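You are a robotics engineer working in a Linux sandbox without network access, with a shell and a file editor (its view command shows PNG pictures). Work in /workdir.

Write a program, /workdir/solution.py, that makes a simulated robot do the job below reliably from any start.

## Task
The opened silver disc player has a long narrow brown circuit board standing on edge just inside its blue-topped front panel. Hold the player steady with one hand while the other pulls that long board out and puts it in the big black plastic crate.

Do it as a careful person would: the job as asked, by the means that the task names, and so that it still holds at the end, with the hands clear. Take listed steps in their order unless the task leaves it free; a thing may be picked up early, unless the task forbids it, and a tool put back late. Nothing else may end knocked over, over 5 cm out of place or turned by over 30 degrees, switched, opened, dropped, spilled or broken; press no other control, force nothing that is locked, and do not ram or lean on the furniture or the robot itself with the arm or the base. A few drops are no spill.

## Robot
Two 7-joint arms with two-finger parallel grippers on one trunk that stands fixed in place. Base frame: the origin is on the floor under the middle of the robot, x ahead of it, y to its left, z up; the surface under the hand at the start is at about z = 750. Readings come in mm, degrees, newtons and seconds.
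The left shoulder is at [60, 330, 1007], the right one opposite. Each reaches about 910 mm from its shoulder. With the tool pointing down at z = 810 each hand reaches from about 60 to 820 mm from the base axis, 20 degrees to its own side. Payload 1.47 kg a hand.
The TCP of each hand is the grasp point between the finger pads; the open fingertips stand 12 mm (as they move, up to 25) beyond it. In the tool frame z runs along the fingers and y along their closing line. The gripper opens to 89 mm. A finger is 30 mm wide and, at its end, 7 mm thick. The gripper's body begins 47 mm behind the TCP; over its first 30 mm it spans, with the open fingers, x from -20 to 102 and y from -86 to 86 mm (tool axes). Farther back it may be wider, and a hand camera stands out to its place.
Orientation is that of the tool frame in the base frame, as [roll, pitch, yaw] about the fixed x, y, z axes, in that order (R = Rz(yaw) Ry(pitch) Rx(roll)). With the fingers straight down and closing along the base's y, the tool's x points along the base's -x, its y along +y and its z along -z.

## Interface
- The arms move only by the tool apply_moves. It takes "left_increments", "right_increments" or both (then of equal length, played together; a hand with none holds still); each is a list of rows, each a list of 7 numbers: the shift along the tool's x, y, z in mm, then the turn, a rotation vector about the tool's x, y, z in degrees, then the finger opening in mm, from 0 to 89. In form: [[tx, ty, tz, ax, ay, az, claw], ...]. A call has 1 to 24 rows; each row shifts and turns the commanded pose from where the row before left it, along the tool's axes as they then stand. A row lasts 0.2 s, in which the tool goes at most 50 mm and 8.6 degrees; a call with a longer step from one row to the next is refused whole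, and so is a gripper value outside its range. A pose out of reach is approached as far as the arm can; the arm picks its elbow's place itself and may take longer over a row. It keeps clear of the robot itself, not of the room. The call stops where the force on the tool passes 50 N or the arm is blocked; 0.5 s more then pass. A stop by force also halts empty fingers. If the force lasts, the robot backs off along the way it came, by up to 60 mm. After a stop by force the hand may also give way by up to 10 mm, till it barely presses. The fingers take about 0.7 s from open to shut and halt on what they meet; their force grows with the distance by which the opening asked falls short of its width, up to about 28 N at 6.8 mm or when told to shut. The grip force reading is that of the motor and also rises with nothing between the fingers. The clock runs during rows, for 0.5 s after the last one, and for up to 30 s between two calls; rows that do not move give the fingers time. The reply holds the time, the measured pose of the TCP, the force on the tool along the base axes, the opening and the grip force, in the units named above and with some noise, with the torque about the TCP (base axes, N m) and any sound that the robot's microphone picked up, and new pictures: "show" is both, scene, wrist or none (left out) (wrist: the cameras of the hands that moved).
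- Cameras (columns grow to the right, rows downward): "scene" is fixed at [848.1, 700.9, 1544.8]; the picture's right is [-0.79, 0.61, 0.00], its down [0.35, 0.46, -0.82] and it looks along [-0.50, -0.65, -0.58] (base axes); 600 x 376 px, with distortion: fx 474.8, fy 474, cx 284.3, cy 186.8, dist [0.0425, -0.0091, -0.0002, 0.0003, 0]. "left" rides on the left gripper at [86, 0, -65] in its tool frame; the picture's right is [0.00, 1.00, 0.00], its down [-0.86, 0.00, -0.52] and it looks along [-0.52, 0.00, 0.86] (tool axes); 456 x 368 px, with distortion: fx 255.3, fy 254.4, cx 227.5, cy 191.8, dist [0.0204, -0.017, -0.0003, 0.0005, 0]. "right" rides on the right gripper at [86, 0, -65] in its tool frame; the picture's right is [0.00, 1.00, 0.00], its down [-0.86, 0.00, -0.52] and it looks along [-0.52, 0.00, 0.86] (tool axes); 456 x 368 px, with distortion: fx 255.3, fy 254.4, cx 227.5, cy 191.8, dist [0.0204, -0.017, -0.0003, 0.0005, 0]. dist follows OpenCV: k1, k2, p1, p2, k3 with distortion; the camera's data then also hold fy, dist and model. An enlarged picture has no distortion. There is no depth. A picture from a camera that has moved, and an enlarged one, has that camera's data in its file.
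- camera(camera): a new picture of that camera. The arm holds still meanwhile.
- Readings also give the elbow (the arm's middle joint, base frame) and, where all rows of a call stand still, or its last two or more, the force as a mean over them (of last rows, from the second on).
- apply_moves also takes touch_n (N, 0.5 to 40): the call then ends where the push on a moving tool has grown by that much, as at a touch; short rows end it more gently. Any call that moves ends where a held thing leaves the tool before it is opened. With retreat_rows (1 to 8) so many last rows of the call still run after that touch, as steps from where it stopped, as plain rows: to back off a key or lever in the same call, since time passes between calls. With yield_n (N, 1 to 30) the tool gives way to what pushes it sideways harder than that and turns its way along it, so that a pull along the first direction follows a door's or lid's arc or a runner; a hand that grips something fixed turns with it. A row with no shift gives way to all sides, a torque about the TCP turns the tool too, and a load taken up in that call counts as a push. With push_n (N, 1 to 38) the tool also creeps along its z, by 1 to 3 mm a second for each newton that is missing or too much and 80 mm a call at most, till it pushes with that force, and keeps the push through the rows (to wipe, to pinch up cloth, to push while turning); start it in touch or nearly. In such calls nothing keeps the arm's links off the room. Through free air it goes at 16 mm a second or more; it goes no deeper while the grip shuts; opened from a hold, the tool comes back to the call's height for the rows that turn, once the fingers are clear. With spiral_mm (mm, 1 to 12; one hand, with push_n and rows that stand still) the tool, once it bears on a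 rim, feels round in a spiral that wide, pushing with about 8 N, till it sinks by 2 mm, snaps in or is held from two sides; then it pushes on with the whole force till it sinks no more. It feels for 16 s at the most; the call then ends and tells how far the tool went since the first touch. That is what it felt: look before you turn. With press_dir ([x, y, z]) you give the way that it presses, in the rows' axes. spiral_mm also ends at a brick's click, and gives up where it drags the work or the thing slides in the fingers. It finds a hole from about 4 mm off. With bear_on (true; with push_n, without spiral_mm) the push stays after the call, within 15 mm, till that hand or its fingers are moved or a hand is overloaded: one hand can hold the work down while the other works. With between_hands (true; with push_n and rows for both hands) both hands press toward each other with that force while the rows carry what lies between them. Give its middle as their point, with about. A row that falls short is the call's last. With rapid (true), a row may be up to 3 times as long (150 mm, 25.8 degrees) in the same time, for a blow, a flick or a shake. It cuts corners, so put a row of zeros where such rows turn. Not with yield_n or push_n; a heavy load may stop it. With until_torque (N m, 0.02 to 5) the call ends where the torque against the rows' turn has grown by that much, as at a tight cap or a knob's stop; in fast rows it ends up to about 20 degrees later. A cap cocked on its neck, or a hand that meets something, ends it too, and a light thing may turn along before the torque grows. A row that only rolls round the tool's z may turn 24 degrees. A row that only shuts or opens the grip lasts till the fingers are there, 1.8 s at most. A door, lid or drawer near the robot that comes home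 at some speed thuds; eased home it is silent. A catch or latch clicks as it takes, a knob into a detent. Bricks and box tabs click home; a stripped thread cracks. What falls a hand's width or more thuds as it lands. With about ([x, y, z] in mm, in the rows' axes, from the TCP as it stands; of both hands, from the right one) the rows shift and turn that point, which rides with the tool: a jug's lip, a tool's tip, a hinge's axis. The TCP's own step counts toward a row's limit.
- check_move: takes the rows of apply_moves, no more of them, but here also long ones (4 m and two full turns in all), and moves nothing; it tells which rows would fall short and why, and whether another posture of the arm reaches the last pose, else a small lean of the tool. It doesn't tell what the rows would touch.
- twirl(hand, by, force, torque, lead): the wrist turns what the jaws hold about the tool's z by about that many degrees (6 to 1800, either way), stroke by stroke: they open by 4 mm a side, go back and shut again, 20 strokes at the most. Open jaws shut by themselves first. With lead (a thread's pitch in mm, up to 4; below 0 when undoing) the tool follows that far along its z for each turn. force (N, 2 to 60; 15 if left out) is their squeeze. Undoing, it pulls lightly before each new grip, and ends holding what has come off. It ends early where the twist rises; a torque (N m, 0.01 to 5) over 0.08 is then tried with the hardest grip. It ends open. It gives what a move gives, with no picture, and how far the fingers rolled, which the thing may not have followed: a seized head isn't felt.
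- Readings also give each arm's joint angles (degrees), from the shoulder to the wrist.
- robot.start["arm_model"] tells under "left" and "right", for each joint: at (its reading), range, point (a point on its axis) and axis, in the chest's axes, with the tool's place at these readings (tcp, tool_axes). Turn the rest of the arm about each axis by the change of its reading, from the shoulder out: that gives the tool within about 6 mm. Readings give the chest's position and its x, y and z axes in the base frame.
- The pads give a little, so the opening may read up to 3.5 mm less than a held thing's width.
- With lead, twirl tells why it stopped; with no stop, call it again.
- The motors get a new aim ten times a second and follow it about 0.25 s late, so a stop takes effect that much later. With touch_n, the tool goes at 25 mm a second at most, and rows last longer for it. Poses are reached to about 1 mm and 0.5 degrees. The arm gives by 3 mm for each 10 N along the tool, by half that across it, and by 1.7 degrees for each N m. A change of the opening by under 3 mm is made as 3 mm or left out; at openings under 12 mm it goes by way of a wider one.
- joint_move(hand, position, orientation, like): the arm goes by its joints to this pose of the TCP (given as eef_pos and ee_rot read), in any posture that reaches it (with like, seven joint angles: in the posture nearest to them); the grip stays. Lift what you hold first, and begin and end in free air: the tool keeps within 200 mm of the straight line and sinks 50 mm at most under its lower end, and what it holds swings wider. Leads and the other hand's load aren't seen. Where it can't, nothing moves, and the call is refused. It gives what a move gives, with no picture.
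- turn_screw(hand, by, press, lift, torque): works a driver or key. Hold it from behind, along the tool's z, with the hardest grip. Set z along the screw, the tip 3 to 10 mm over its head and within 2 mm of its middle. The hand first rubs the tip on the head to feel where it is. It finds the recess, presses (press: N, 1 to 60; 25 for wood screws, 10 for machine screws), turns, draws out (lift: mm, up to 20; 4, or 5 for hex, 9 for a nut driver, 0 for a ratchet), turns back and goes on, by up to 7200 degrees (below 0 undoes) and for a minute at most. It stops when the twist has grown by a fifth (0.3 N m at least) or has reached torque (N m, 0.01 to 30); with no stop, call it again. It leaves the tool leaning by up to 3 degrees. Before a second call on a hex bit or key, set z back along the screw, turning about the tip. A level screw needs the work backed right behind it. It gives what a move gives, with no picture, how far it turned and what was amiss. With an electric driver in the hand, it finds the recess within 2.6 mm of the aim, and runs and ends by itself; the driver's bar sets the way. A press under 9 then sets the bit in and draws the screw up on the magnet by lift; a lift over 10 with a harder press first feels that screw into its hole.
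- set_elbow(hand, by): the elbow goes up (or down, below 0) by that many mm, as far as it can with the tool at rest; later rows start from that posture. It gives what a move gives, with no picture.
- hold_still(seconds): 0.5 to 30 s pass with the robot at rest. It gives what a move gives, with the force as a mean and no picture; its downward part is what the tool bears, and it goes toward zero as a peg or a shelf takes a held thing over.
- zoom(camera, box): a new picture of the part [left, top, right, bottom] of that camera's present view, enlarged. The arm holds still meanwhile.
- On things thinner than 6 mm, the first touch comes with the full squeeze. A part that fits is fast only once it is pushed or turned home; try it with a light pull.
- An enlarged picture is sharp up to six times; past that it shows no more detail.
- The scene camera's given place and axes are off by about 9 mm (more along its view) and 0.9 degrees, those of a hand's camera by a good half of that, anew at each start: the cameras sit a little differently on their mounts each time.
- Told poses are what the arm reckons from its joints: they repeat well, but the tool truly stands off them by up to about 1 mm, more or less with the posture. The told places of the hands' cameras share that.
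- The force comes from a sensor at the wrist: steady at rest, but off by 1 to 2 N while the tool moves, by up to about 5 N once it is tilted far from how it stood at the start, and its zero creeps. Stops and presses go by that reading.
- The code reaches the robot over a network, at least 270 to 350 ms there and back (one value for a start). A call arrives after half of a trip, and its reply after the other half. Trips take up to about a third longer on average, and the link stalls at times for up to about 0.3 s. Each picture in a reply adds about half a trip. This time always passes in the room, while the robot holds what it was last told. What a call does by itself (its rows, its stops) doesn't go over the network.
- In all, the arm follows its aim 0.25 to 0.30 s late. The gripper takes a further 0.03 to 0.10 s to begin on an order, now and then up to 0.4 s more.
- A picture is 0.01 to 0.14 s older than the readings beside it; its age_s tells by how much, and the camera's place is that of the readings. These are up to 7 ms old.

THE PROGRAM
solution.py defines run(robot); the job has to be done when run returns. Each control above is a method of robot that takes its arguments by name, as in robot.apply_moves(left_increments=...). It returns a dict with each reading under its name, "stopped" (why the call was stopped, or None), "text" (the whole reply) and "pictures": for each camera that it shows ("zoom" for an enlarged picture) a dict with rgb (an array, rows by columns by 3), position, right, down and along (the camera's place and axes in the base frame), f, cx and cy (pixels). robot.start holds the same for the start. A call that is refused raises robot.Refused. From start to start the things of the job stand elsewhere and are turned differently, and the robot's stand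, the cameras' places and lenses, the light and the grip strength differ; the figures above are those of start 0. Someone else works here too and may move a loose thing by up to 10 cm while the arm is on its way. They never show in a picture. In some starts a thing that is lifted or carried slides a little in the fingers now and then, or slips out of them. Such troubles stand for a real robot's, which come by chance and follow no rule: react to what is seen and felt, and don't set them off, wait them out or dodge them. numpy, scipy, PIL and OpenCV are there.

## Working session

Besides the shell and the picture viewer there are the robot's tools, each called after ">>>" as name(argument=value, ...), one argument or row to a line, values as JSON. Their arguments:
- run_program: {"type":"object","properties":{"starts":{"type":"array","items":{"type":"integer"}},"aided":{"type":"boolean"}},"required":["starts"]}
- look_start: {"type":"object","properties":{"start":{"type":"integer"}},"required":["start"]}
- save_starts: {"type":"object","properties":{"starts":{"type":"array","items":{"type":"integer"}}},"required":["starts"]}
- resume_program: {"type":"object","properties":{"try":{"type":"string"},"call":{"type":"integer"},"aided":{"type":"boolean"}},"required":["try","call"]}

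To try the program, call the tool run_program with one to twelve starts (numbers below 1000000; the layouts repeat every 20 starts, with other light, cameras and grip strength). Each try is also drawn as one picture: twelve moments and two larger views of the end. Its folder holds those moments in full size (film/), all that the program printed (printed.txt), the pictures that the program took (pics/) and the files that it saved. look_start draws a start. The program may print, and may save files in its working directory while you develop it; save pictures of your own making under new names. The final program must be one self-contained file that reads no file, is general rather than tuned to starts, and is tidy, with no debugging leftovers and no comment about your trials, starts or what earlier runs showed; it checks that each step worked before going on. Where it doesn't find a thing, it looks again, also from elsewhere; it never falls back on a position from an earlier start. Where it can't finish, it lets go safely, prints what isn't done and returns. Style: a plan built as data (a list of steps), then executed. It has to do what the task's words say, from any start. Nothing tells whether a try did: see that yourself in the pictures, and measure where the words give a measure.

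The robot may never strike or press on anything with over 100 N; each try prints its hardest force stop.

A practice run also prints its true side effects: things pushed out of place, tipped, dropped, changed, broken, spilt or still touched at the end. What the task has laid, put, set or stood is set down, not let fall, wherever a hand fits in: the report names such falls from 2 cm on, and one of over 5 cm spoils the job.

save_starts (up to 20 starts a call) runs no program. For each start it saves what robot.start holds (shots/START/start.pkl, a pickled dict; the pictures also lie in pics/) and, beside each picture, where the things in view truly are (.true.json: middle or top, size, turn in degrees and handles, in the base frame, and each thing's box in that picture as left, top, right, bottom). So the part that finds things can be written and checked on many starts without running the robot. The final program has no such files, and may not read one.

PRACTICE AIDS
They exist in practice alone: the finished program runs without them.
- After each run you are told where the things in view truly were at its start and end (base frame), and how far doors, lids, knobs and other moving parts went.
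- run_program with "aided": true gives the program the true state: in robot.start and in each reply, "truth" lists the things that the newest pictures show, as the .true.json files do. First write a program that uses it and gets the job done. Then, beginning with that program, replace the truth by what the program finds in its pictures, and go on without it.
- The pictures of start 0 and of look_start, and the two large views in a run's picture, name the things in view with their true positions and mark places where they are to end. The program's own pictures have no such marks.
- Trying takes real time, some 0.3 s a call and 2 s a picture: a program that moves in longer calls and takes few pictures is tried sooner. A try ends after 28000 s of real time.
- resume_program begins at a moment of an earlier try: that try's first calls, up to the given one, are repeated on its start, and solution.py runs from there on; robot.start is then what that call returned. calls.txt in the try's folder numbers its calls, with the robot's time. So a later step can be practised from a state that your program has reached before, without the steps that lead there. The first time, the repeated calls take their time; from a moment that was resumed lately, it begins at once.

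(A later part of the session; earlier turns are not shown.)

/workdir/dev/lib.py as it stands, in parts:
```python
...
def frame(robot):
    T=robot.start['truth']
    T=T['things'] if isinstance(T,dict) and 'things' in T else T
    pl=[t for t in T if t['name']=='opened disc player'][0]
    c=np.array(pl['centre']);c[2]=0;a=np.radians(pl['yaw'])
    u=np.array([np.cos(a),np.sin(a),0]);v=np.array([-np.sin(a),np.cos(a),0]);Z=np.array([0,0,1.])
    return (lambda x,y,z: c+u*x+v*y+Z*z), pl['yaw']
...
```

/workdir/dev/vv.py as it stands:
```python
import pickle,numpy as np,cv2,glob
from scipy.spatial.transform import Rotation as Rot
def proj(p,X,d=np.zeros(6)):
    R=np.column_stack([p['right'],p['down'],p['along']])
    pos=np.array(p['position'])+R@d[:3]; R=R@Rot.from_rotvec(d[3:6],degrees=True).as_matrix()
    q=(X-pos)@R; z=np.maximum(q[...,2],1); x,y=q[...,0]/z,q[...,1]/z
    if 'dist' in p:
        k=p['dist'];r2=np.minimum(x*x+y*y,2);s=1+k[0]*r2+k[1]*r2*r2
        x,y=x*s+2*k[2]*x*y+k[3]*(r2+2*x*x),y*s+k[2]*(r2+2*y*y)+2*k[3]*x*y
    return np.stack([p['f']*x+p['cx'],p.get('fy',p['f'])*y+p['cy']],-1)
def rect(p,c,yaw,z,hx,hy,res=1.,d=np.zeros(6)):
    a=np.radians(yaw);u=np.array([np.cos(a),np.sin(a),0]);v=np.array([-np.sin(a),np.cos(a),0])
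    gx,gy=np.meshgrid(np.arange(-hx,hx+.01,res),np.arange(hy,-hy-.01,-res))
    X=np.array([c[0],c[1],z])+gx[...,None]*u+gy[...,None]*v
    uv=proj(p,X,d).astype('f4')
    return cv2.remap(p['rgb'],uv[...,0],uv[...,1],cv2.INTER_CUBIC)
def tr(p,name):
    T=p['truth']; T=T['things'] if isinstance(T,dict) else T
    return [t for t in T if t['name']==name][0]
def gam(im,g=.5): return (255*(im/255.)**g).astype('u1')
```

View /workdir/dev/m.png

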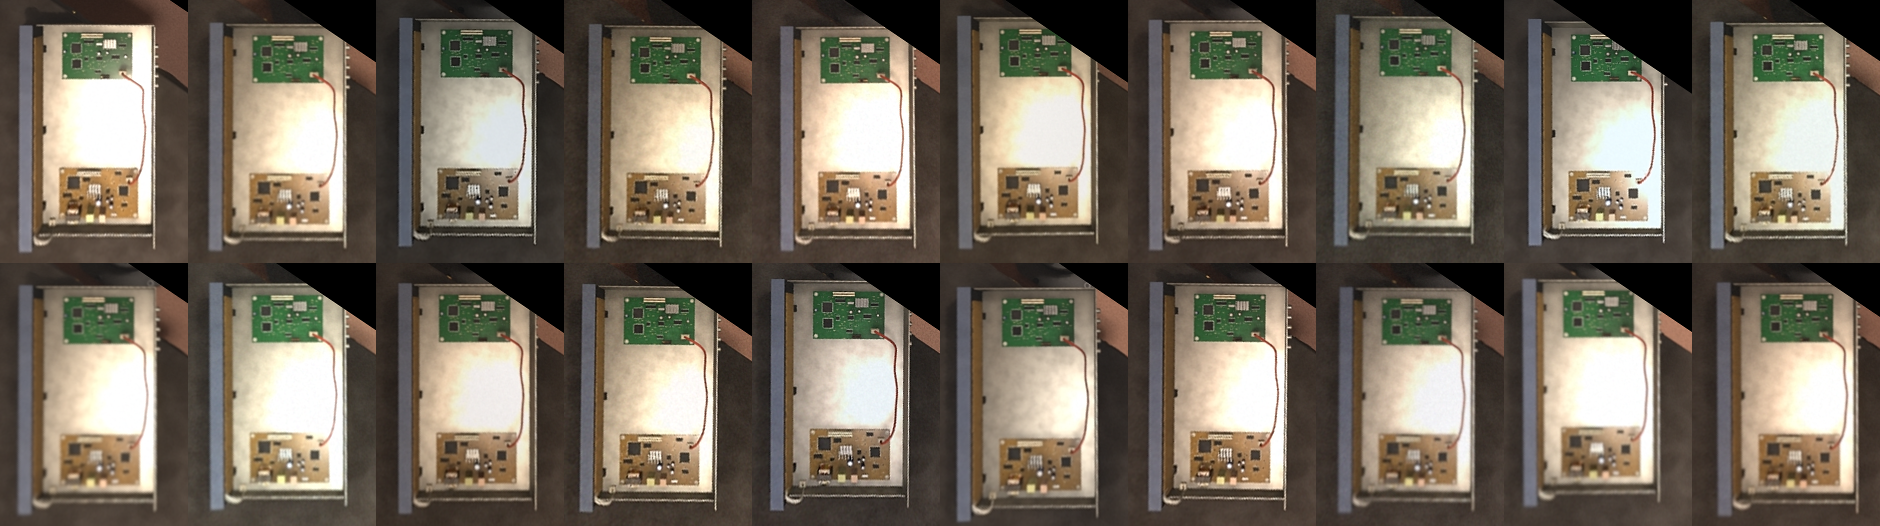

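```bash
mkdir -p /workdir/src; cd /workdir; cat > src/a_head.py <<'E'
"""Pull the long board out of the opened disc player and set it down in the crate.

One hand pinches a wall of the player and presses it onto the table. The board stands too
close behind the front panel for a finger, so the other hand takes it by the stiff loop of
wire at its end. Lengths are in mm, angles in degrees, poses in the base frame.
"""
import itertools
from collections import namedtuple

import cv2
import numpy as np
from scipy.spatial.transform import Rotation

X, Y, Z = np.eye(3)
TABLE = 750.0

E
cat > src/b_geom.py <<'E'

# ---------------------------------------------------------------- geometry

def turn(axis, degrees):
    return Rotation.from_rotvec(np.asarray(axis, float) * degrees, degrees=True).as_matrix()


def heading(vector):
    return float(np.degrees(np.arctan2(vector[1], vector[0])))


def wrap(degrees):
    return (degrees + 180.0) % 360.0 - 180.0


def unit(vector):
    return vector / np.maximum(np.linalg.norm(vector, axis=-1, keepdims=True), 1e-9)


class Pose:
    """A frame: its origin p, and its axes as the columns of R."""

    def __init__(self, p, R):
        self.p, self.R = np.array(p, float), np.array(R, float)

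    def __call__(self, points):
        return np.asarray(points, float) @ self.R.T + self.p

    def __matmul__(self, other):
        return Pose(self(other.p), self.R @ other.R)

    def inverse(self):
        return Pose(-self.p @ self.R, self.R.T)

    def shifted(self, shift):
        return Pose(self.p + shift, self.R)

    def nudged(self, step):
        """Shifted by step[:3] and turned about its origin by the rotation vector step[3:]."""
        return Pose(self.p + step[:3], turn(step[3:], 1) @ self.R)

    def backed(self, distance):
        return self.shifted(-distance * self.R[:, 2])

    def at_height(self, z):
        return self.shifted((z - self.p[2]) * Z)

    @property
    def yaw(self):
        return heading(self.R[:, 0])


def pointing_down(point, yaw, tilt=0.0):
    """A tool pose with its x heading along yaw; a positive tilt swings the fingers that way."""
    return Pose(point, turn(Z, yaw) @ turn(X, 180) @ turn(Y, tilt))

E
cat > src/c_models.py <<'E'

# ---------------------------------------------------------------- what the things look like

# A level rectangle in a thing's own frame, and the cue that sets it off from what is round it.
Face = namedtuple("Face", "cue x y z")
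Model = namedtuple("Model", "name faces period freedom")
STANDING = np.array([50.0, 50.0, 1.0, 0.05, 0.05, 10.0])
LOOSE = np.array([50.0, 50.0, 15.0, 30.0, 30.0, 10.0])

# The player's frame lies on the table under its middle; x runs from the front panel to the rear.
PLAYER = Model("disc player", [
    Face("blue", (-108.5, -88.5), (-175, 175), 55.5),
    Face("ochre", (-58, 77), (-158, -73), 11),
    Face("green", (-54, 66), (80, 160), 11),
], 360, STANDING)

# The crate's frame lies on the table under its middle; x runs along its length.
CRATE = Model("crate", [
    Face("light", (-185, 185), (-150, -140), 170),
    Face("light", (-185, 185), (140, 150), 170),
    Face("light", (-200, -190), (-135, 135), 170),
    Face("light", (190, 200), (-135, 135), 170),
    *(Face("dark", (x - 12.5, x + 12.5), (y - 12.75, y + 12.75), 12)
      for x in 43.0 * np.arange(-3.5, 4) for y in 48.7 * np.arange(-2, 3)),
], 180, STANDING)

# The board's frame lies in its middle; z stands out of the face that carries the wire loop,
# y runs away from the loop's end, and x points to the edge that was lowest in the player.
BOARD = Model("board", [Face("ochre", (-19, 19), (-160, 160), 0.8)], 180, LOOSE)

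E
cat > src/d_vision.py <<'E'

# ---------------------------------------------------------------- seeing

def colour_cues(rgb):
    """Maps from 0 to 1 that tell how blue, ochre, green, light or dark each pixel is."""
    smooth = cv2.GaussianBlur(rgb, (0, 0), 0.8)
    neutral = np.median(smooth.reshape(-1, 3), axis=0) + 1
    r, g, b = np.moveaxis(smooth * neutral.mean() / neutral, 2, 0)
    total = r + g + b + 15
    light = np.clip(0.6 + np.log(total / (3 * neutral.mean() + 15)), 0, 1)
    cues = {
        "blue": ((b - np.maximum(r, g)) / total - 0.02) / 0.05 * (smooth.min(axis=2) < 205),
        "ochre": ((np.minimum(r, g) - b) / total - 0.02) / 0.09,
        "green": ((g - np.maximum(r, b)) / total - 0.02) / 0.07,
        "light": light,
        "dark": 1 - light,
    }
    return {name: np.clip(cue, 0, 1).astype(np.float32) for name, cue in cues.items()}


def read(image, pixels):
    """The image's values at an array of (column, row) places."""
    flat = pixels.reshape(pixels.shape[0], -1, 2).astype(np.float32)
    values = cv2.remap(image, flat, None, cv2.INTER_LINEAR, borderMode=cv2.BORDER_REPLICATE)
    return values.reshape(pixels.shape[:-1] + image.shape[2:])


class Mount:
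    """How far a camera sits off its told place (shift and turn), and how sure that is."""

    def __init__(self, shift, angle):
        self.error = np.zeros(6)
        self.weight = np.diag(1 / np.repeat([shift, angle], 3) ** 2)


class View:
    """One picture together with the camera that took it."""

    def __init__(self, picture, mount):
        self.rgb = np.asarray(picture["rgb"], np.float32)
        self.cues = colour_cues(self.rgb)
        self.mount = mount
        self.told = Pose(picture["position"],
                         np.column_stack([picture[k] for k in ("right", "down", "along")]))
        self.focal = np.array([picture["f"], picture.get("fy", picture["f"])])
        self.centre = np.array([picture["cx"], picture["cy"]])
        self.dist = picture.get("dist", [0.0] * 5)

    def camera(self, error=None):
        return self.told @ Pose(np.zeros(3), np.eye(3)).nudged(
            self.mount.error if error is None else error)

    def project(self, points, error=None):
        q = self.camera(error).inverse()(points)
        x, y = np.moveaxis(np.clip(q[..., :2] / np.maximum(q[..., 2:], 1.0), -2, 2), -1, 0)
        k1, k2, p1, p2, k3 = self.dist
        r2 = np.minimum(x * x + y * y, 2.0)
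        radial = 1 + r2 * (k1 + r2 * (k2 + r2 * k3))
        u = x * radial + 2 * p1 * x * y + p2 * (r2 + 2 * x * x)
        v = y * radial + 2 * p2 * x * y + p1 * (r2 + 2 * y * y)
        return np.stack([u, v], axis=-1) * self.focal + self.centre

    def shows(self, pixels, margin=3):
        size = np.array(self.rgb.shape[1::-1])
        return np.all((pixels >= margin) & (pixels < size - margin), axis=-1)


def stencil(faces, yaw, cell):
    """A kernel that gives the faces' mean less the mean of a band round them."""
    half = int(max(np.hypot(np.abs(f.x).max(), np.abs(f.y).max()) for f in faces) / cell) + 5
    kernel = 0
    for grow in (0, 9):
        mask = np.zeros((2 * half + 1, 2 * half + 1), np.uint8)
        for f in faces:
            (x0, x1), (y0, y1) = np.add([f.x, f.y], np.array([-1, 1]) * (grow - cell / 2))
            corners = np.array([[x0, y0], [x1, y0], [x1, y1], [x0, y1]]) @ turn(Z, yaw)[:2, :2].T
            cv2.fillConvexPoly(mask, np.int32((corners / cell + half) * 16), 255, cv2.LINE_AA, 4)
        kernel = mask / mask.sum() if grow == 0 else kernel - (band := np.maximum(
            mask - kernel / kernel.max() * 255, 0)) / band.sum()
    return kernel.astype(np.float32)


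def search(view, model, near=None, height=TABLE, cell=4.0):
    """The place and yaw on the table where the model suits the picture best, with its score."""
    low, high = ((0, -750), (950, 750)) if near is None else (near.p[:2] - 380, near.p[:2] + 380)
    gx, gy = np.meshgrid(*(np.arange(a, b, cell) for a, b in zip(low, high)))
    layers = []
    for (cue, z), faces in itertools.groupby(model.faces, lambda f: (f.cue, f.z)):
        pixels = view.project(np.stack([gx, gy, np.full_like(gx, height + z)], axis=-1))
        seen = view.shows(pixels).astype(np.float32)
        values = read(view.cues[cue], pixels) * seen
        around = cv2.blur(values, (31, 31)) / np.maximum(cv2.blur(seen, (31, 31)), 1e-3)
        layers.append((list(faces), (values - around) * seen))
    if near is None:
        yaws, allowed = np.arange(0, model.period, 3), True
    else:
        yaws = near.yaw + np.arange(-39, 40, 3)
        allowed = np.hypot(gx - near.p[0], gy - near.p[1]) < 150
    best = (-1.0, None)
    for yaw in yaws:
        score = allowed * sum(
            cv2.filter2D(values, -1, stencil(faces, yaw, cell), borderType=cv2.BORDER_CONSTANT)
            for faces, values in layers) / len(layers)
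        at = np.unravel_index(np.argmax(score), score.shape)
        if score[at] > best[0]:
            best = (float(score[at]), Pose([gx[at], gy[at], height], turn(Z, yaw)))
    return best


def outline(model):
    """Points along the faces' edges, with the edges' directions, the ways out and the cues."""
    rows = []
    for f in model.faces:
        corners = np.array([[f.x[i], f.y[j], f.z] for i, j in ((0, 0), (1, 0), (1, 1), (0, 1))])
        for a, b in zip(corners, np.roll(corners, -1, axis=0)):
            length = np.linalg.norm(b - a)
            count = 0 if length < 15 else max(2, int(length / 13))
            rows += [(a + (b - a) * (i + 0.5) / count, unit(b - a), np.cross(unit(b - a), Z), f.cue)
                     for i in range(count)]
    return [np.array(column) for column in zip(*rows)]


def find_edges(view, model, pose, error, reach):
    """Seeks each outline point's edge within reach (mm). Gives the points that have one,
    the pixels where it lies, its normals in the picture, and the picture's scale there."""
    points, along, out, cues = outline(model)
    pixels, ahead, outside = (view.project(pose(points + d), error) for d in (0, along, out))
    tangent = ahead - pixels
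    scale = np.linalg.norm(tangent, axis=1)
    normal = unit(tangent[:, ::-1] * [1, -1])
    normal *= np.sign(np.sum(normal * (outside - pixels), axis=1))[:, None]
    limit = np.clip(reach * scale, 2.5, 26)[:, None]
    steps = np.arange(-int(limit.max()) - 4, int(limit.max()) + 4.1, 0.5)
    grid = (pixels[:, None, None] + steps[:, None, None] * normal[:, None, None]
            + np.linspace(-3.5, 3.5, 7)[:, None] * tangent[:, None, None])
    slope = np.linalg.norm(np.gradient(read(view.rgb, grid).mean(axis=2), axis=1), axis=2)
    cue = np.zeros_like(slope)
    for name in set(cues):
        cue[cues == name] = read(view.cues[name], grid[cues == name]).mean(axis=2)
    fall = (np.roll(cue, 5, axis=1) - np.roll(cue, -5, axis=1)) * (np.abs(steps) <= limit)
    best = np.argmax(np.sqrt(slope) * fall, axis=1)
    offset = steps[best]
    for _ in range(3):
        weight = slope ** 2 * np.exp(-0.5 * (steps - offset[:, None]) ** 2) + 1e-9
        offset = weight @ steps / weight.sum(axis=1)
    found = pixels + offset[:, None] * normal
    least = np.where(np.isin(cues, ("light", "dark")), 0.06, 0.3)
    good = (fall[np.arange(len(best)), best] > least) & view.shows(found) & view.shows(pixels)
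    return points[good], found[good], normal[good], scale[good]


def fit(views, model, pose, learn=False):
    """Fits the model's pose, and the mount of the one camera that took the views, to the edges.
    Gives the pose and the number of edge points that agree with it in each view."""
    mount, start, error = views[0].mount, pose, views[0].mount.error.copy()
    size = 12 + 3 * len(views)
    prior = np.zeros((size, size))
    prior[:6, :6], prior[6:12, 6:12] = np.diag(model.freedom ** -2), mount.weight
    prior[12:, 12:] = np.diag(np.repeat([0.6] * (len(views) - 1) + [0.1], 3) ** -2.0)
    wobble = np.zeros((len(views), 3))
    for reach in (14, 9, 5, 3, 2):
        edges = [find_edges(v, model, pose.shifted(w), error, reach) for v, w in zip(views, wobble)]
        for _ in range(4):
            turned = Rotation.from_matrix(pose.R @ start.R.T).as_rotvec(degrees=True)
            system, agree = prior.copy(), []
            pull = -prior @ np.r_[pose.p - start.p, turned, error - mount.error, wobble.ravel()]
            for i, (view, (points, found, normal, scale)) in enumerate(zip(views, edges)):
                def miss(step):
                    placed = pose.nudged(step[:6]).shifted(wobble[i])(points)
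                    pixels = view.project(placed, error + step[6:])
                    return np.sum((pixels - found) * normal, axis=1) / np.hypot(0.45, 0.4 * scale)
                now = miss(np.zeros(12))
                slopes = np.zeros((len(now), size))
                slopes[:, :12] = np.array([miss(d) - now for d in np.eye(12) * 0.01]).T / 0.01
                slopes[:, 12 + 3 * i:15 + 3 * i] = slopes[:, :3]
                weighted = slopes.T / (1 + (now / (0.5 * reach)) ** 2) ** 2
                system += weighted @ slopes
                pull -= weighted @ now
                agree.append(int(np.sum(np.abs(now) < 1.5)))
            step = np.linalg.solve(system, pull)
            pose, error = pose.nudged(step[:6]), error + step[6:12]
            wobble += step[12:].reshape(-1, 3)
    if learn:
        mount.error, mount.weight = error, np.linalg.inv(np.linalg.inv(system)[6:12, 6:12])
    return pose, agree

E
cat > dev/load.py <<'E'
import sys,time; sys.path.insert(0,'/workdir/dev')
for f in 'a_head b_geom c_models d_vision'.split(): exec(open(f'/workdir/src/{f}.py').read())
from vv import *
E
cat > dev/t1.py <<'E'
exec(open('dev/load.py').read())
for s in range(0,20):
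    st=pickle.load(open(f'shots/{s}/start.pkl','rb'))
    c=np.array({0:(434,288)}.get(s,(384,188) if s in(1,3,5,7,9,11,13) else (384,238)))
    o=f'{s:2d}'
    for cam,M,cc,yy in(('left',PLAYER,c,124),('right',PLAYER,c,124),('scene',PLAYER,c,124),('right',CRATE,c+[16,-420.5],0),('scene',CRATE,c+[16,-420.5],0)):
        v=View(st['pictures'][cam],Mount(4,.4) if cam!='scene' else Mount(6,.6)); t=time.time()
        sc,p=search(v,M); q,n=fit([v],M,p)
        o+=' |%s %.2f (%3.0f %3.0f) (%3.0f %3.0f %4.1f) %3d'%(cam[0],sc,*(p.p[:2]-cc),*(q.p[:2]-cc),(q.yaw-yy+90)%M.period-90,n[0])
    print(o,'%.1f'%(time.time()-t))
E
python3 dev/t1.py
```

```text
 0 |l 0.50 (  6  -2) (  8  -2 -0.3)  87 |r 0.33 (  2 -10) (  2  -0 -0.4)  53 |s 0.40 (  6  22) (  7  20  0.0)  63 |r 0.29 (  2  -2) (  0 -12 -0.2) 367 |s 0.14 (  6  30) ( -2  -1  0.1) 258 0.7
 1 |l 0.52 (  4   2) (  4   0 -0.3)  82 |r 0.35 (  0  -6) (  7   3  0.4)  52 |s 0.27 (-20   2) (-15   3 -0.3)  65 |r 0.18 (  4   2) (  9   0  0.3) 343 |s 0.09 (-28   2) (-17  -5 -0.3) 255 0.7
 2 |l 0.50 ( -4  -4) ( -3  -1 -0.3)  89 |r 0.37 (  0   0) ( -3   4  0.2)  79 |s 0.44 ( 20  -4) (  7   2 -0.1)  87 |r 0.27 (  0   0) ( -1   1  0.2) 334 |s 0.18 ( 12  -4) (  1 -10 -0.3) 320 0.6
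 3 |l 0.51 (  4   6) (  7   3 -0.6)  82 |r 0.39 (  0   2) ( -2   5  0.2)  67 |s 0.33 (-16  -2) (-24   4  1.2)  61 |r 0.27 (  4   2) (  1   6  0.3) 345 |s 0.12 (-12  -2) (-29  12  0.9) 208 0.6
 4 |l 0.49 (  0   8) (  2   7  0.1)  90 |r 0.38 (  4   0) ( -1   1 -0.5)  75 |s 0.41 (-16  -8) ( -2   6 -0.2)  66 |r 0.23 (  4  -4) ( -1  -1 -0.5) 339 |s 0.08 (-16 -12) ( -5   3 -0.4) 251 0.6
 5 |l 0.47 (  0 -10) ( -0  -7  0.2)  86 |r 0.39 (  0   2) ( -2   0  0.3)  64 |s 0.34 ( 40 -10) (  9  10  0.5)  67 |r 0.29 (  0   2) (  1  -2  0.3) 341 |s 0.11 ( 28  -6) ( -0  -1 -0.4) 278 0.7
 6 |l 0.50 (  0  -4) (  0  -3  0.1)  89 |r 0.34 (  4  -8) (  4   4  0.1)  74 |s 0.29 (-16 -16) (-23 -11 -1.1)  63 |r 0.22 (  4   0) (  7   1  0.0) 347 |s 0.12 (-24 -12) (-19 -13 -0.3) 199 0.6
 7 |l 0.51 ( -4  -6) ( -5  -5 -0.5)  85 |r 0.42 (  0   6) ( -5   3 -0.0)  74 |s 0.39 ( -4  -2) ( -3  -8  0.2)  67 |r 0.28 (  4   2) (  8  -1  0.3) 364 |s 0.20 ( -4  -2) ( -6 -11  0.1) 347 0.7
 8 |l 0.44 (  0   4) ( -2   2  0.0)  77 |r 0.40 (  4   4) (  5   4 -0.0)  75 |s 0.58 ( -8 -12) ( -5   3  0.9)  76 |r 0.27 (  0   4) (  1  -3 -0.2) 332 |s 0.13 (  4 -16) (  6  -7  1.0) 304 0.6
 9 |l 0.50 (  4  -6) (  4  -5  0.1)  83 |r 0.39 ( -8   6) ( -7   4  0.0)  70 |s 0.31 ( -4  34) (  2  25 -1.2)  72 |r 0.30 ( -4   6) ( -3   0  0.1) 350 |s 0.18 ( -8  30) ( -5  12 -1.4) 265 0.7
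10 |l 0.52 (  4  -4) (  4  -2 -0.3)  86 |r 0.37 ( -4   0) ( -6   1 -0.4)  67 |s 0.37 ( 28 -12) ( 12   4  0.1)  80 |r 0.28 ( -8  -4) ( -6  -5 -0.4) 350 |s 0.17 ( 24  -4) (  6  -9 -0.3) 364 0.7
11 |l 0.50 (  0  -2) ( -0  -2  0.2)  83 |r 0.39 (  0  -6) ( -2  -5  0.2)  59 |s 0.27 (  4  14) ( -1  14 -0.5)  65 |r 0.28 (  4  -6) (  4  -5  0.3) 358 |s 0.12 ( -4  14) (-10  -0 -1.0) 228 0.7
12 |l 0.50 (  0   0) (  1  -1 -0.1)  90 |r 0.42 (  0   4) (  2   6 -0.5)  76 |s 0.45 ( 24  -4) ( 16   3 -0.2)  75 |r 0.28 ( -4   8) (  1   1 -0.5) 360 |s 0.10 ( 16  -8) (  9   1 -0.2) 221 0.6
13 |l 0.53 (  8  -6) (  6  -5 -0.7)  89 |r 0.46 ( -4  -6) ( -7  -5 -0.4)  73 |s 0.31 ( -4  -2) ( -2  -2  0.2)  70 |r 0.27 ( -8  -6) (  0  -5 -0.2) 366 |s 0.17 ( -4  -2) (  3 -17 -0.1) 300 0.7
14 |l 0.53 (  0  -8) ( -2  -5 -0.4)  91 |r 0.46 (  0  -4) (  2   1 -0.1)  73 |s 0.35 ( 16   8) ( 14  13  0.5)  47 |r 0.29 ( -4   0) (  6  -4  0.0) 357 |s 0.07 ( 16  12) (  9  -5  0.5) 219 0.7
15 |l 0.52 (  8  -4) (  3   1  0.1)  86 |r 0.39 (  0  -4) ( -0   2 -0.4)  68 |s 0.24 (  8  -4) (  9  -2  0.2)  60 |r 0.21 ( -4   4) ( -1  -1 -0.4) 337 |s 0.21 (  8  -4) ( -1 -14  0.0) 352 0.6
16 |l 0.54 (  0   0) (  0   2 -0.6)  86 |r 0.37 (  0   0) (  0   0 -0.5)  72 |s 0.28 (-16   0) (-11  -4  0.1)  70 |r 0.28 ( -4  -4) ( -0  -3 -0.3) 331 |s 0.14 (-16   0) ( -9 -18 -0.0) 347 0.7
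17 |l 0.52 (  4   4) (  4   2 -0.4)  83 |r 0.39 (  0   0) ( -2   2 -0.0)  64 |s 0.27 (  4  12) (  8  -2  0.2)  66 |r 0.27 (  0   0) ( -1  -0 -0.0) 327 |s 0.19 (  4   8) (  8 -10 -0.2) 308 0.7
18 |l 0.47 ( -4 -12) ( -2 -10  0.2)  82 |r 0.43 (  4   0) (  2   4 -0.0)  76 |s 0.29 ( -8   0) (  1  -9 -0.0)  69 |r 0.27 (  0   4) (  7   1 -0.0) 362 |s 0.13 ( -8  -4) ( -3 -27 -0.5) 256 0.7
19 |l 0.50 ( -4   4) ( -8   6  0.3)  79 |r 0.38 (  0   0) ( -1   4 -0.0)  66 |s 0.32 ( 16  16) ( 21  10 -0.2)  72 |r 0.25 ( -4   0) ( -0  -3 -0.1) 341 |s 0.20 (  8  12) ( 11  -5 -0.8) 317 0.7
```

```bash
cd /workdir && ls src dev runs | head -150 && cat src/a_head.py src/b_geom.py src/c_models.py
```

```text
dev:
e1.py
e10.py
e11.py
e12.py
e13.py
e14.py
e15.py
e2.py
e3.py
e4.py
e5.py
e6.py
e7.py
e8.py
e9.py
lib.py
load.py
m.png
m2.png
m_left.png
m_right.png
m_scene.png
mm.py
montage.py
place.py
t1.py
tri.py
vv.py
wire.py
wires.npy

runs:
002_start0
003_start0
004_start8
005_start2
006_start0
006_start1
006_start3
006_start4
006_start5
006_start6
006_start7
006_start9
007_start4
008_start21
009_start10
009_start11
009_start12
009_start13
009_start14
009_start15
009_start16
009_start17
010_start14
010_start15
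010_start17
010_start18
010_start19
010_start22
010_start23
010_start24
011_start17
011_start18
011_start24
012_start23
013_start14
013_start15
013_start17
013_start18
013_start25
013_start26
013_start27
013_start28
014_start14
014_start25
014_start28
015_start14
016_start14
017_start18
018_start18

src:
a_head.py
b_geom.py
c_models.py
d_vision.py
"""Pull the long board out of the opened disc player and set it down in the crate.

One hand pinches a wall of the player and presses it onto the table. The board stands too
close behind the front panel for a finger, so the other hand takes it by the stiff loop of
wire at its end. Lengths are in mm, angles in degrees, poses in the base frame.
"""
import itertools
from collections import namedtuple

import cv2
import numpy as np
from scipy.spatial.transform import Rotation

X, Y, Z = np.eye(3)
TABLE = 750.0


# ---------------------------------------------------------------- geometry

def turn(axis, degrees):
    return Rotation.from_rotvec(np.asarray(axis, float) * degrees, degrees=True).as_matrix()


def heading(vector):
    return float(np.degrees(np.arctan2(vector[1], vector[0])))


def wrap(degrees):
    return (degrees + 180.0) % 360.0 - 180.0


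def unit(vector):
    return vector / np.maximum(np.linalg.norm(vector, axis=-1, keepdims=True), 1e-9)


class Pose:
    """A frame: its origin p, and its axes as the columns of R."""

    def __init__(self, p, R):
        self.p, self.R = np.array(p, float), np.array(R, float)

    def __call__(self, points):
        return np.asarray(points, float) @ self.R.T + self.p

    def __matmul__(self, other):
        return Pose(self(other.p), self.R @ other.R)

    def inverse(self):
        return Pose(-self.p @ self.R, self.R.T)

    def shifted(self, shift):
        return Pose(self.p + shift, self.R)

    def nudged(self, step):
        """Shifted by step[:3] and turned about its origin by the rotation vector step[3:]."""
        return Pose(self.p + step[:3], turn(step[3:], 1) @ self.R)

    def backed(self, distance):
        return self.shifted(-distance * self.R[:, 2])

    def at_height(self, z):
        return self.shifted((z - self.p[2]) * Z)

    @property
    def yaw(self):
        return heading(self.R[:, 0])


def pointing_down(point, yaw, tilt=0.0):
    """A tool pose with its x heading along yaw; a positive tilt swings the fingers that way."""
    return Pose(point, turn(Z, yaw) @ turn(X, 180) @ turn(Y, tilt))


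# ---------------------------------------------------------------- what the things look like

# A level rectangle in a thing's own frame, and the cue that sets it off from what is round it.
Face = namedtuple("Face", "cue x y z")
Model = namedtuple("Model", "name faces period freedom")
STANDING = np.array([50.0, 50.0, 1.0, 0.05, 0.05, 10.0])
LOOSE = np.array([50.0, 50.0, 15.0, 30.0, 30.0, 10.0])

# The player's frame lies on the table under its middle; x runs from the front panel to the rear.
PLAYER = Model("disc player", [
    Face("blue", (-108.5, -88.5), (-175, 175), 55.5),
    Face("ochre", (-58, 77), (-158, -73), 11),
    Face("green", (-54, 66), (80, 160), 11),
], 360, STANDING)

# The crate's frame lies on the table under its middle; x runs along its length.
CRATE = Model("crate", [
    Face("light", (-185, 185), (-150, -140), 170),
    Face("light", (-185, 185), (140, 150), 170),
    Face("light", (-200, -190), (-135, 135), 170),
    Face("light", (190, 200), (-135, 135), 170),
    *(Face("dark", (x - 12.5, x + 12.5), (y - 12.75, y + 12.75), 12)
      for x in 43.0 * np.arange(-3.5, 4) for y in 48.7 * np.arange(-2, 3)),
], 180, STANDING)

# The board's frame lies in its middle; z stands out of the face that carries the wire loop,
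# y runs away from the loop's end, and x points to the edge that was lowest in the player.
BOARD = Model("board", [Face("ochre", (-19, 19), (-160, 160), 0.8)], 180, LOOSE)
```

```bash
cd /workdir && cat src/d_vision.py dev/load.py dev/vv.py dev/t1.py
```

```text
# ---------------------------------------------------------------- seeing

def colour_cues(rgb):
    """Maps from 0 to 1 that tell how blue, ochre, green, light or dark each pixel is."""
    smooth = cv2.GaussianBlur(rgb, (0, 0), 0.8)
    neutral = np.median(smooth.reshape(-1, 3), axis=0) + 1
    r, g, b = np.moveaxis(smooth * neutral.mean() / neutral, 2, 0)
    total = r + g + b + 15
    light = np.clip(0.6 + np.log(total / (3 * neutral.mean() + 15)), 0, 1)
    cues = {
        "blue": ((b - np.maximum(r, g)) / total - 0.02) / 0.05 * (smooth.min(axis=2) < 205),
        "ochre": ((np.minimum(r, g) - b) / total - 0.02) / 0.09,
        "green": ((g - np.maximum(r, b)) / total - 0.02) / 0.07,
        "light": light,
        "dark": 1 - light,
    }
    return {name: np.clip(cue, 0, 1).astype(np.float32) for name, cue in cues.items()}


def read(image, pixels):
    """The image's values at an array of (column, row) places."""
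    flat = pixels.reshape(pixels.shape[0], -1, 2).astype(np.float32)
    values = cv2.remap(image, flat, None, cv2.INTER_LINEAR, borderMode=cv2.BORDER_REPLICATE)
    return values.reshape(pixels.shape[:-1] + image.shape[2:])


class Mount:
    """How far a camera sits off its told place (shift and turn), and how sure that is."""

    def __init__(self, shift, angle):
        self.error = np.zeros(6)
        self.weight = np.diag(1 / np.repeat([shift, angle], 3) ** 2)


class View:
    """One picture together with the camera that took it."""

    def __init__(self, picture, mount):
        self.rgb = np.asarray(picture["rgb"], np.float32)
        self.cues = colour_cues(self.rgb)
        self.mount = mount
        self.told = Pose(picture["position"],
                         np.column_stack([picture[k] for k in ("right", "down", "along")]))
        self.focal = np.array([picture["f"], picture.get("fy", picture["f"])])
        self.centre = np.array([picture["cx"], picture["cy"]])
        self.dist = picture.get("dist", [0.0] * 5)

    def camera(self, error=None):
        return self.told @ Pose(np.zeros(3), np.eye(3)).nudged(
            self.mount.error if error is None else error)

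    def project(self, points, error=None):
        q = self.camera(error).inverse()(points)
        x, y = np.moveaxis(np.clip(q[..., :2] / np.maximum(q[..., 2:], 1.0), -2, 2), -1, 0)
        k1, k2, p1, p2, k3 = self.dist
        r2 = np.minimum(x * x + y * y, 2.0)
        radial = 1 + r2 * (k1 + r2 * (k2 + r2 * k3))
        u = x * radial + 2 * p1 * x * y + p2 * (r2 + 2 * x * x)
        v = y * radial + 2 * p2 * x * y + p1 * (r2 + 2 * y * y)
        return np.stack([u, v], axis=-1) * self.focal + self.centre

    def shows(self, pixels, margin=3):
        size = np.array(self.rgb.shape[1::-1])
        return np.all((pixels >= margin) & (pixels < size - margin), axis=-1)


def stencil(faces, yaw, cell):
    """A kernel that gives the faces' mean less the mean of a band round them."""
    half = int(max(np.hypot(np.abs(f.x).max(), np.abs(f.y).max()) for f in faces) / cell) + 5
    kernel = 0
    for grow in (0, 9):
        mask = np.zeros((2 * half + 1, 2 * half + 1), np.uint8)
        for f in faces:
            (x0, x1), (y0, y1) = np.add([f.x, f.y], np.array([-1, 1]) * (grow - cell / 2))
            corners = np.array([[x0, y0], [x1, y0], [x1, y1], [x0, y1]]) @ turn(Z, yaw)[:2, :2].T
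            cv2.fillConvexPoly(mask, np.int32((corners / cell + half) * 16), 255, cv2.LINE_AA, 4)
        kernel = mask / mask.sum() if grow == 0 else kernel - (band := np.maximum(
            mask - kernel / kernel.max() * 255, 0)) / band.sum()
    return kernel.astype(np.float32)


def search(view, model, near=None, height=TABLE, cell=4.0):
    """The place and yaw on the table where the model suits the picture best, with its score."""
    low, high = ((0, -750), (950, 750)) if near is None else (near.p[:2] - 380, near.p[:2] + 380)
    gx, gy = np.meshgrid(*(np.arange(a, b, cell) for a, b in zip(low, high)))
    layers = []
    for (cue, z), faces in itertools.groupby(model.faces, lambda f: (f.cue, f.z)):
        pixels = view.project(np.stack([gx, gy, np.full_like(gx, height + z)], axis=-1))
        seen = view.shows(pixels).astype(np.float32)
        values = read(view.cues[cue], pixels) * seen
        around = cv2.blur(values, (31, 31)) / np.maximum(cv2.blur(seen, (31, 31)), 1e-3)
        layers.append((list(faces), (values - around) * seen))
    if near is None:
        yaws, allowed = np.arange(0, model.period, 3), True
    else:
        yaws = near.yaw + np.arange(-39, 40, 3)
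        allowed = np.hypot(gx - near.p[0], gy - near.p[1]) < 150
    best = (-1.0, None)
    for yaw in yaws:
        score = allowed * sum(
            cv2.filter2D(values, -1, stencil(faces, yaw, cell), borderType=cv2.BORDER_CONSTANT)
            for faces, values in layers) / len(layers)
        at = np.unravel_index(np.argmax(score), score.shape)
        if score[at] > best[0]:
            best = (float(score[at]), Pose([gx[at], gy[at], height], turn(Z, yaw)))
    return best


def outline(model):
    """Points along the faces' edges, with the edges' directions, the ways out and the cues."""
    rows = []
    for f in model.faces:
        corners = np.array([[f.x[i], f.y[j], f.z] for i, j in ((0, 0), (1, 0), (1, 1), (0, 1))])
        for a, b in zip(corners, np.roll(corners, -1, axis=0)):
            length = np.linalg.norm(b - a)
            count = 0 if length < 15 else max(2, int(length / 13))
            rows += [(a + (b - a) * (i + 0.5) / count, unit(b - a), np.cross(unit(b - a), Z), f.cue)
                     for i in range(count)]
    return [np.array(column) for column in zip(*rows)]


def find_edges(view, model, pose, error, reach):
    """Seeks each outline point's edge within reach (mm). Gives the points that have one,
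    the pixels where it lies, its normals in the picture, and the picture's scale there."""
    points, along, out, cues = outline(model)
    pixels, ahead, outside = (view.project(pose(points + d), error) for d in (0, along, out))
    tangent = ahead - pixels
    scale = np.linalg.norm(tangent, axis=1)
    normal = unit(tangent[:, ::-1] * [1, -1])
    normal *= np.sign(np.sum(normal * (outside - pixels), axis=1))[:, None]
    limit = np.clip(reach * scale, 2.5, 26)[:, None]
    steps = np.arange(-int(limit.max()) - 4, int(limit.max()) + 4.1, 0.5)
    grid = (pixels[:, None, None] + steps[:, None, None] * normal[:, None, None]
            + np.linspace(-3.5, 3.5, 7)[:, None] * tangent[:, None, None])
    slope = np.linalg.norm(np.gradient(read(view.rgb, grid).mean(axis=2), axis=1), axis=2)
    cue = np.zeros_like(slope)
    for name in set(cues):
        cue[cues == name] = read(view.cues[name], grid[cues == name]).mean(axis=2)
    fall = (np.roll(cue, 5, axis=1) - np.roll(cue, -5, axis=1)) * (np.abs(steps) <= limit)
    best = np.argmax(np.sqrt(slope) * fall, axis=1)
    offset = steps[best]
    for _ in range(3):
        weight = slope ** 2 * np.exp(-0.5 * (steps - offset[:, None]) ** 2) + 1e-9
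        offset = weight @ steps / weight.sum(axis=1)
    found = pixels + offset[:, None] * normal
    least = np.where(np.isin(cues, ("light", "dark")), 0.06, 0.3)
    good = (fall[np.arange(len(best)), best] > least) & view.shows(found) & view.shows(pixels)
    return points[good], found[good], normal[good], scale[good]


def fit(views, model, pose, learn=False):
    """Fits the model's pose, and the mount of the one camera that took the views, to the edges.
    Gives the pose and the number of edge points that agree with it in each view."""
    mount, start, error = views[0].mount, pose, views[0].mount.error.copy()
    size = 12 + 3 * len(views)
    prior = np.zeros((size, size))
    prior[:6, :6], prior[6:12, 6:12] = np.diag(model.freedom ** -2), mount.weight
    prior[12:, 12:] = np.diag(np.repeat([0.6] * (len(views) - 1) + [0.1], 3) ** -2.0)
    wobble = np.zeros((len(views), 3))
    for reach in (14, 9, 5, 3, 2):
        edges = [find_edges(v, model, pose.shifted(w), error, reach) for v, w in zip(views, wobble)]
        for _ in range(4):
            turned = Rotation.from_matrix(pose.R @ start.R.T).as_rotvec(degrees=True)
            system, agree = prior.copy(), []
            pull = -prior @ np.r_[pose.p - start.p, turned, error - mount.error, wobble.ravel()]
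            for i, (view, (points, found, normal, scale)) in enumerate(zip(views, edges)):
                def miss(step):
                    placed = pose.nudged(step[:6]).shifted(wobble[i])(points)
                    pixels = view.project(placed, error + step[6:])
                    return np.sum((pixels - found) * normal, axis=1) / np.hypot(0.45, 0.4 * scale)
                now = miss(np.zeros(12))
                slopes = np.zeros((len(now), size))
                slopes[:, :12] = np.array([miss(d) - now for d in np.eye(12) * 0.01]).T / 0.01
                slopes[:, 12 + 3 * i:15 + 3 * i] = slopes[:, :3]
                weighted = slopes.T / (1 + (now / (0.5 * reach)) ** 2) ** 2
                system += weighted @ slopes
                pull -= weighted @ now
                agree.append(int(np.sum(np.abs(now) < 1.5)))
            step = np.linalg.solve(system, pull)
            pose, error = pose.nudged(step[:6]), error + step[6:12]
            wobble += step[12:].reshape(-1, 3)
    if learn:
        mount.error, mount.weight = error, np.linalg.inv(np.linalg.inv(system)[6:12, 6:12])
    return pose, agree

import sys,time; sys.path.insert(0,'/workdir/dev')
for f in 'a_head b_geom c_models d_vision'.split(): exec(open(f'/workdir/src/{f}.py').read())
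from vv import *
import pickle,numpy as np,cv2,glob
from scipy.spatial.transform import Rotation as Rot
def proj(p,X,d=np.zeros(6)):
    R=np.column_stack([p['right'],p['down'],p['along']])
    pos=np.array(p['position'])+R@d[:3]; R=R@Rot.from_rotvec(d[3:6],degrees=True).as_matrix()
    q=(X-pos)@R; z=np.maximum(q[...,2],1); x,y=q[...,0]/z,q[...,1]/z
    if 'dist' in p:
        k=p['dist'];r2=np.minimum(x*x+y*y,2);s=1+k[0]*r2+k[1]*r2*r2
        x,y=x*s+2*k[2]*x*y+k[3]*(r2+2*x*x),y*s+k[2]*(r2+2*y*y)+2*k[3]*x*y
    return np.stack([p['f']*x+p['cx'],p.get('fy',p['f'])*y+p['cy']],-1)
def rect(p,c,yaw,z,hx,hy,res=1.,d=np.zeros(6)):
    a=np.radians(yaw);u=np.array([np.cos(a),np.sin(a),0]);v=np.array([-np.sin(a),np.cos(a),0])
    gx,gy=np.meshgrid(np.arange(-hx,hx+.01,res),np.arange(hy,-hy-.01,-res))
    X=np.array([c[0],c[1],z])+gx[...,None]*u+gy[...,None]*v
    uv=proj(p,X,d).astype('f4')
    return cv2.remap(p['rgb'],uv[...,0],uv[...,1],cv2.INTER_CUBIC)
def tr(p,name):
    T=p['truth']; T=T['things'] if isinstance(T,dict) else T
    return [t for t in T if t['name']==name][0]
def gam(im,g=.5): return (255*(im/255.)**g).astype('u1')
exec(open('dev/load.py').read())
for s in range(0,20):
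    st=pickle.load(open(f'shots/{s}/start.pkl','rb'))
    c=np.array({0:(434,288)}.get(s,(384,188) if s in(1,3,5,7,9,11,13) else (384,238)))
    o=f'{s:2d}'
    for cam,M,cc,yy in(('left',PLAYER,c,124),('right',PLAYER,c,124),('scene',PLAYER,c,124),('right',CRATE,c+[16,-420.5],0),('scene',CRATE,c+[16,-420.5],0)):
        v=View(st['pictures'][cam],Mount(4,.4) if cam!='scene' else Mount(6,.6)); t=time.time()
        sc,p=search(v,M); q,n=fit([v],M,p)
        o+=' |%s %.2f (%3.0f %3.0f) (%3.0f %3.0f %4.1f) %3d'%(cam[0],sc,*(p.p[:2]-cc),*(q.p[:2]-cc),(q.yaw-yy+90)%M.period-90,n[0])
    print(o,'%.1f'%(time.time()-t))
```

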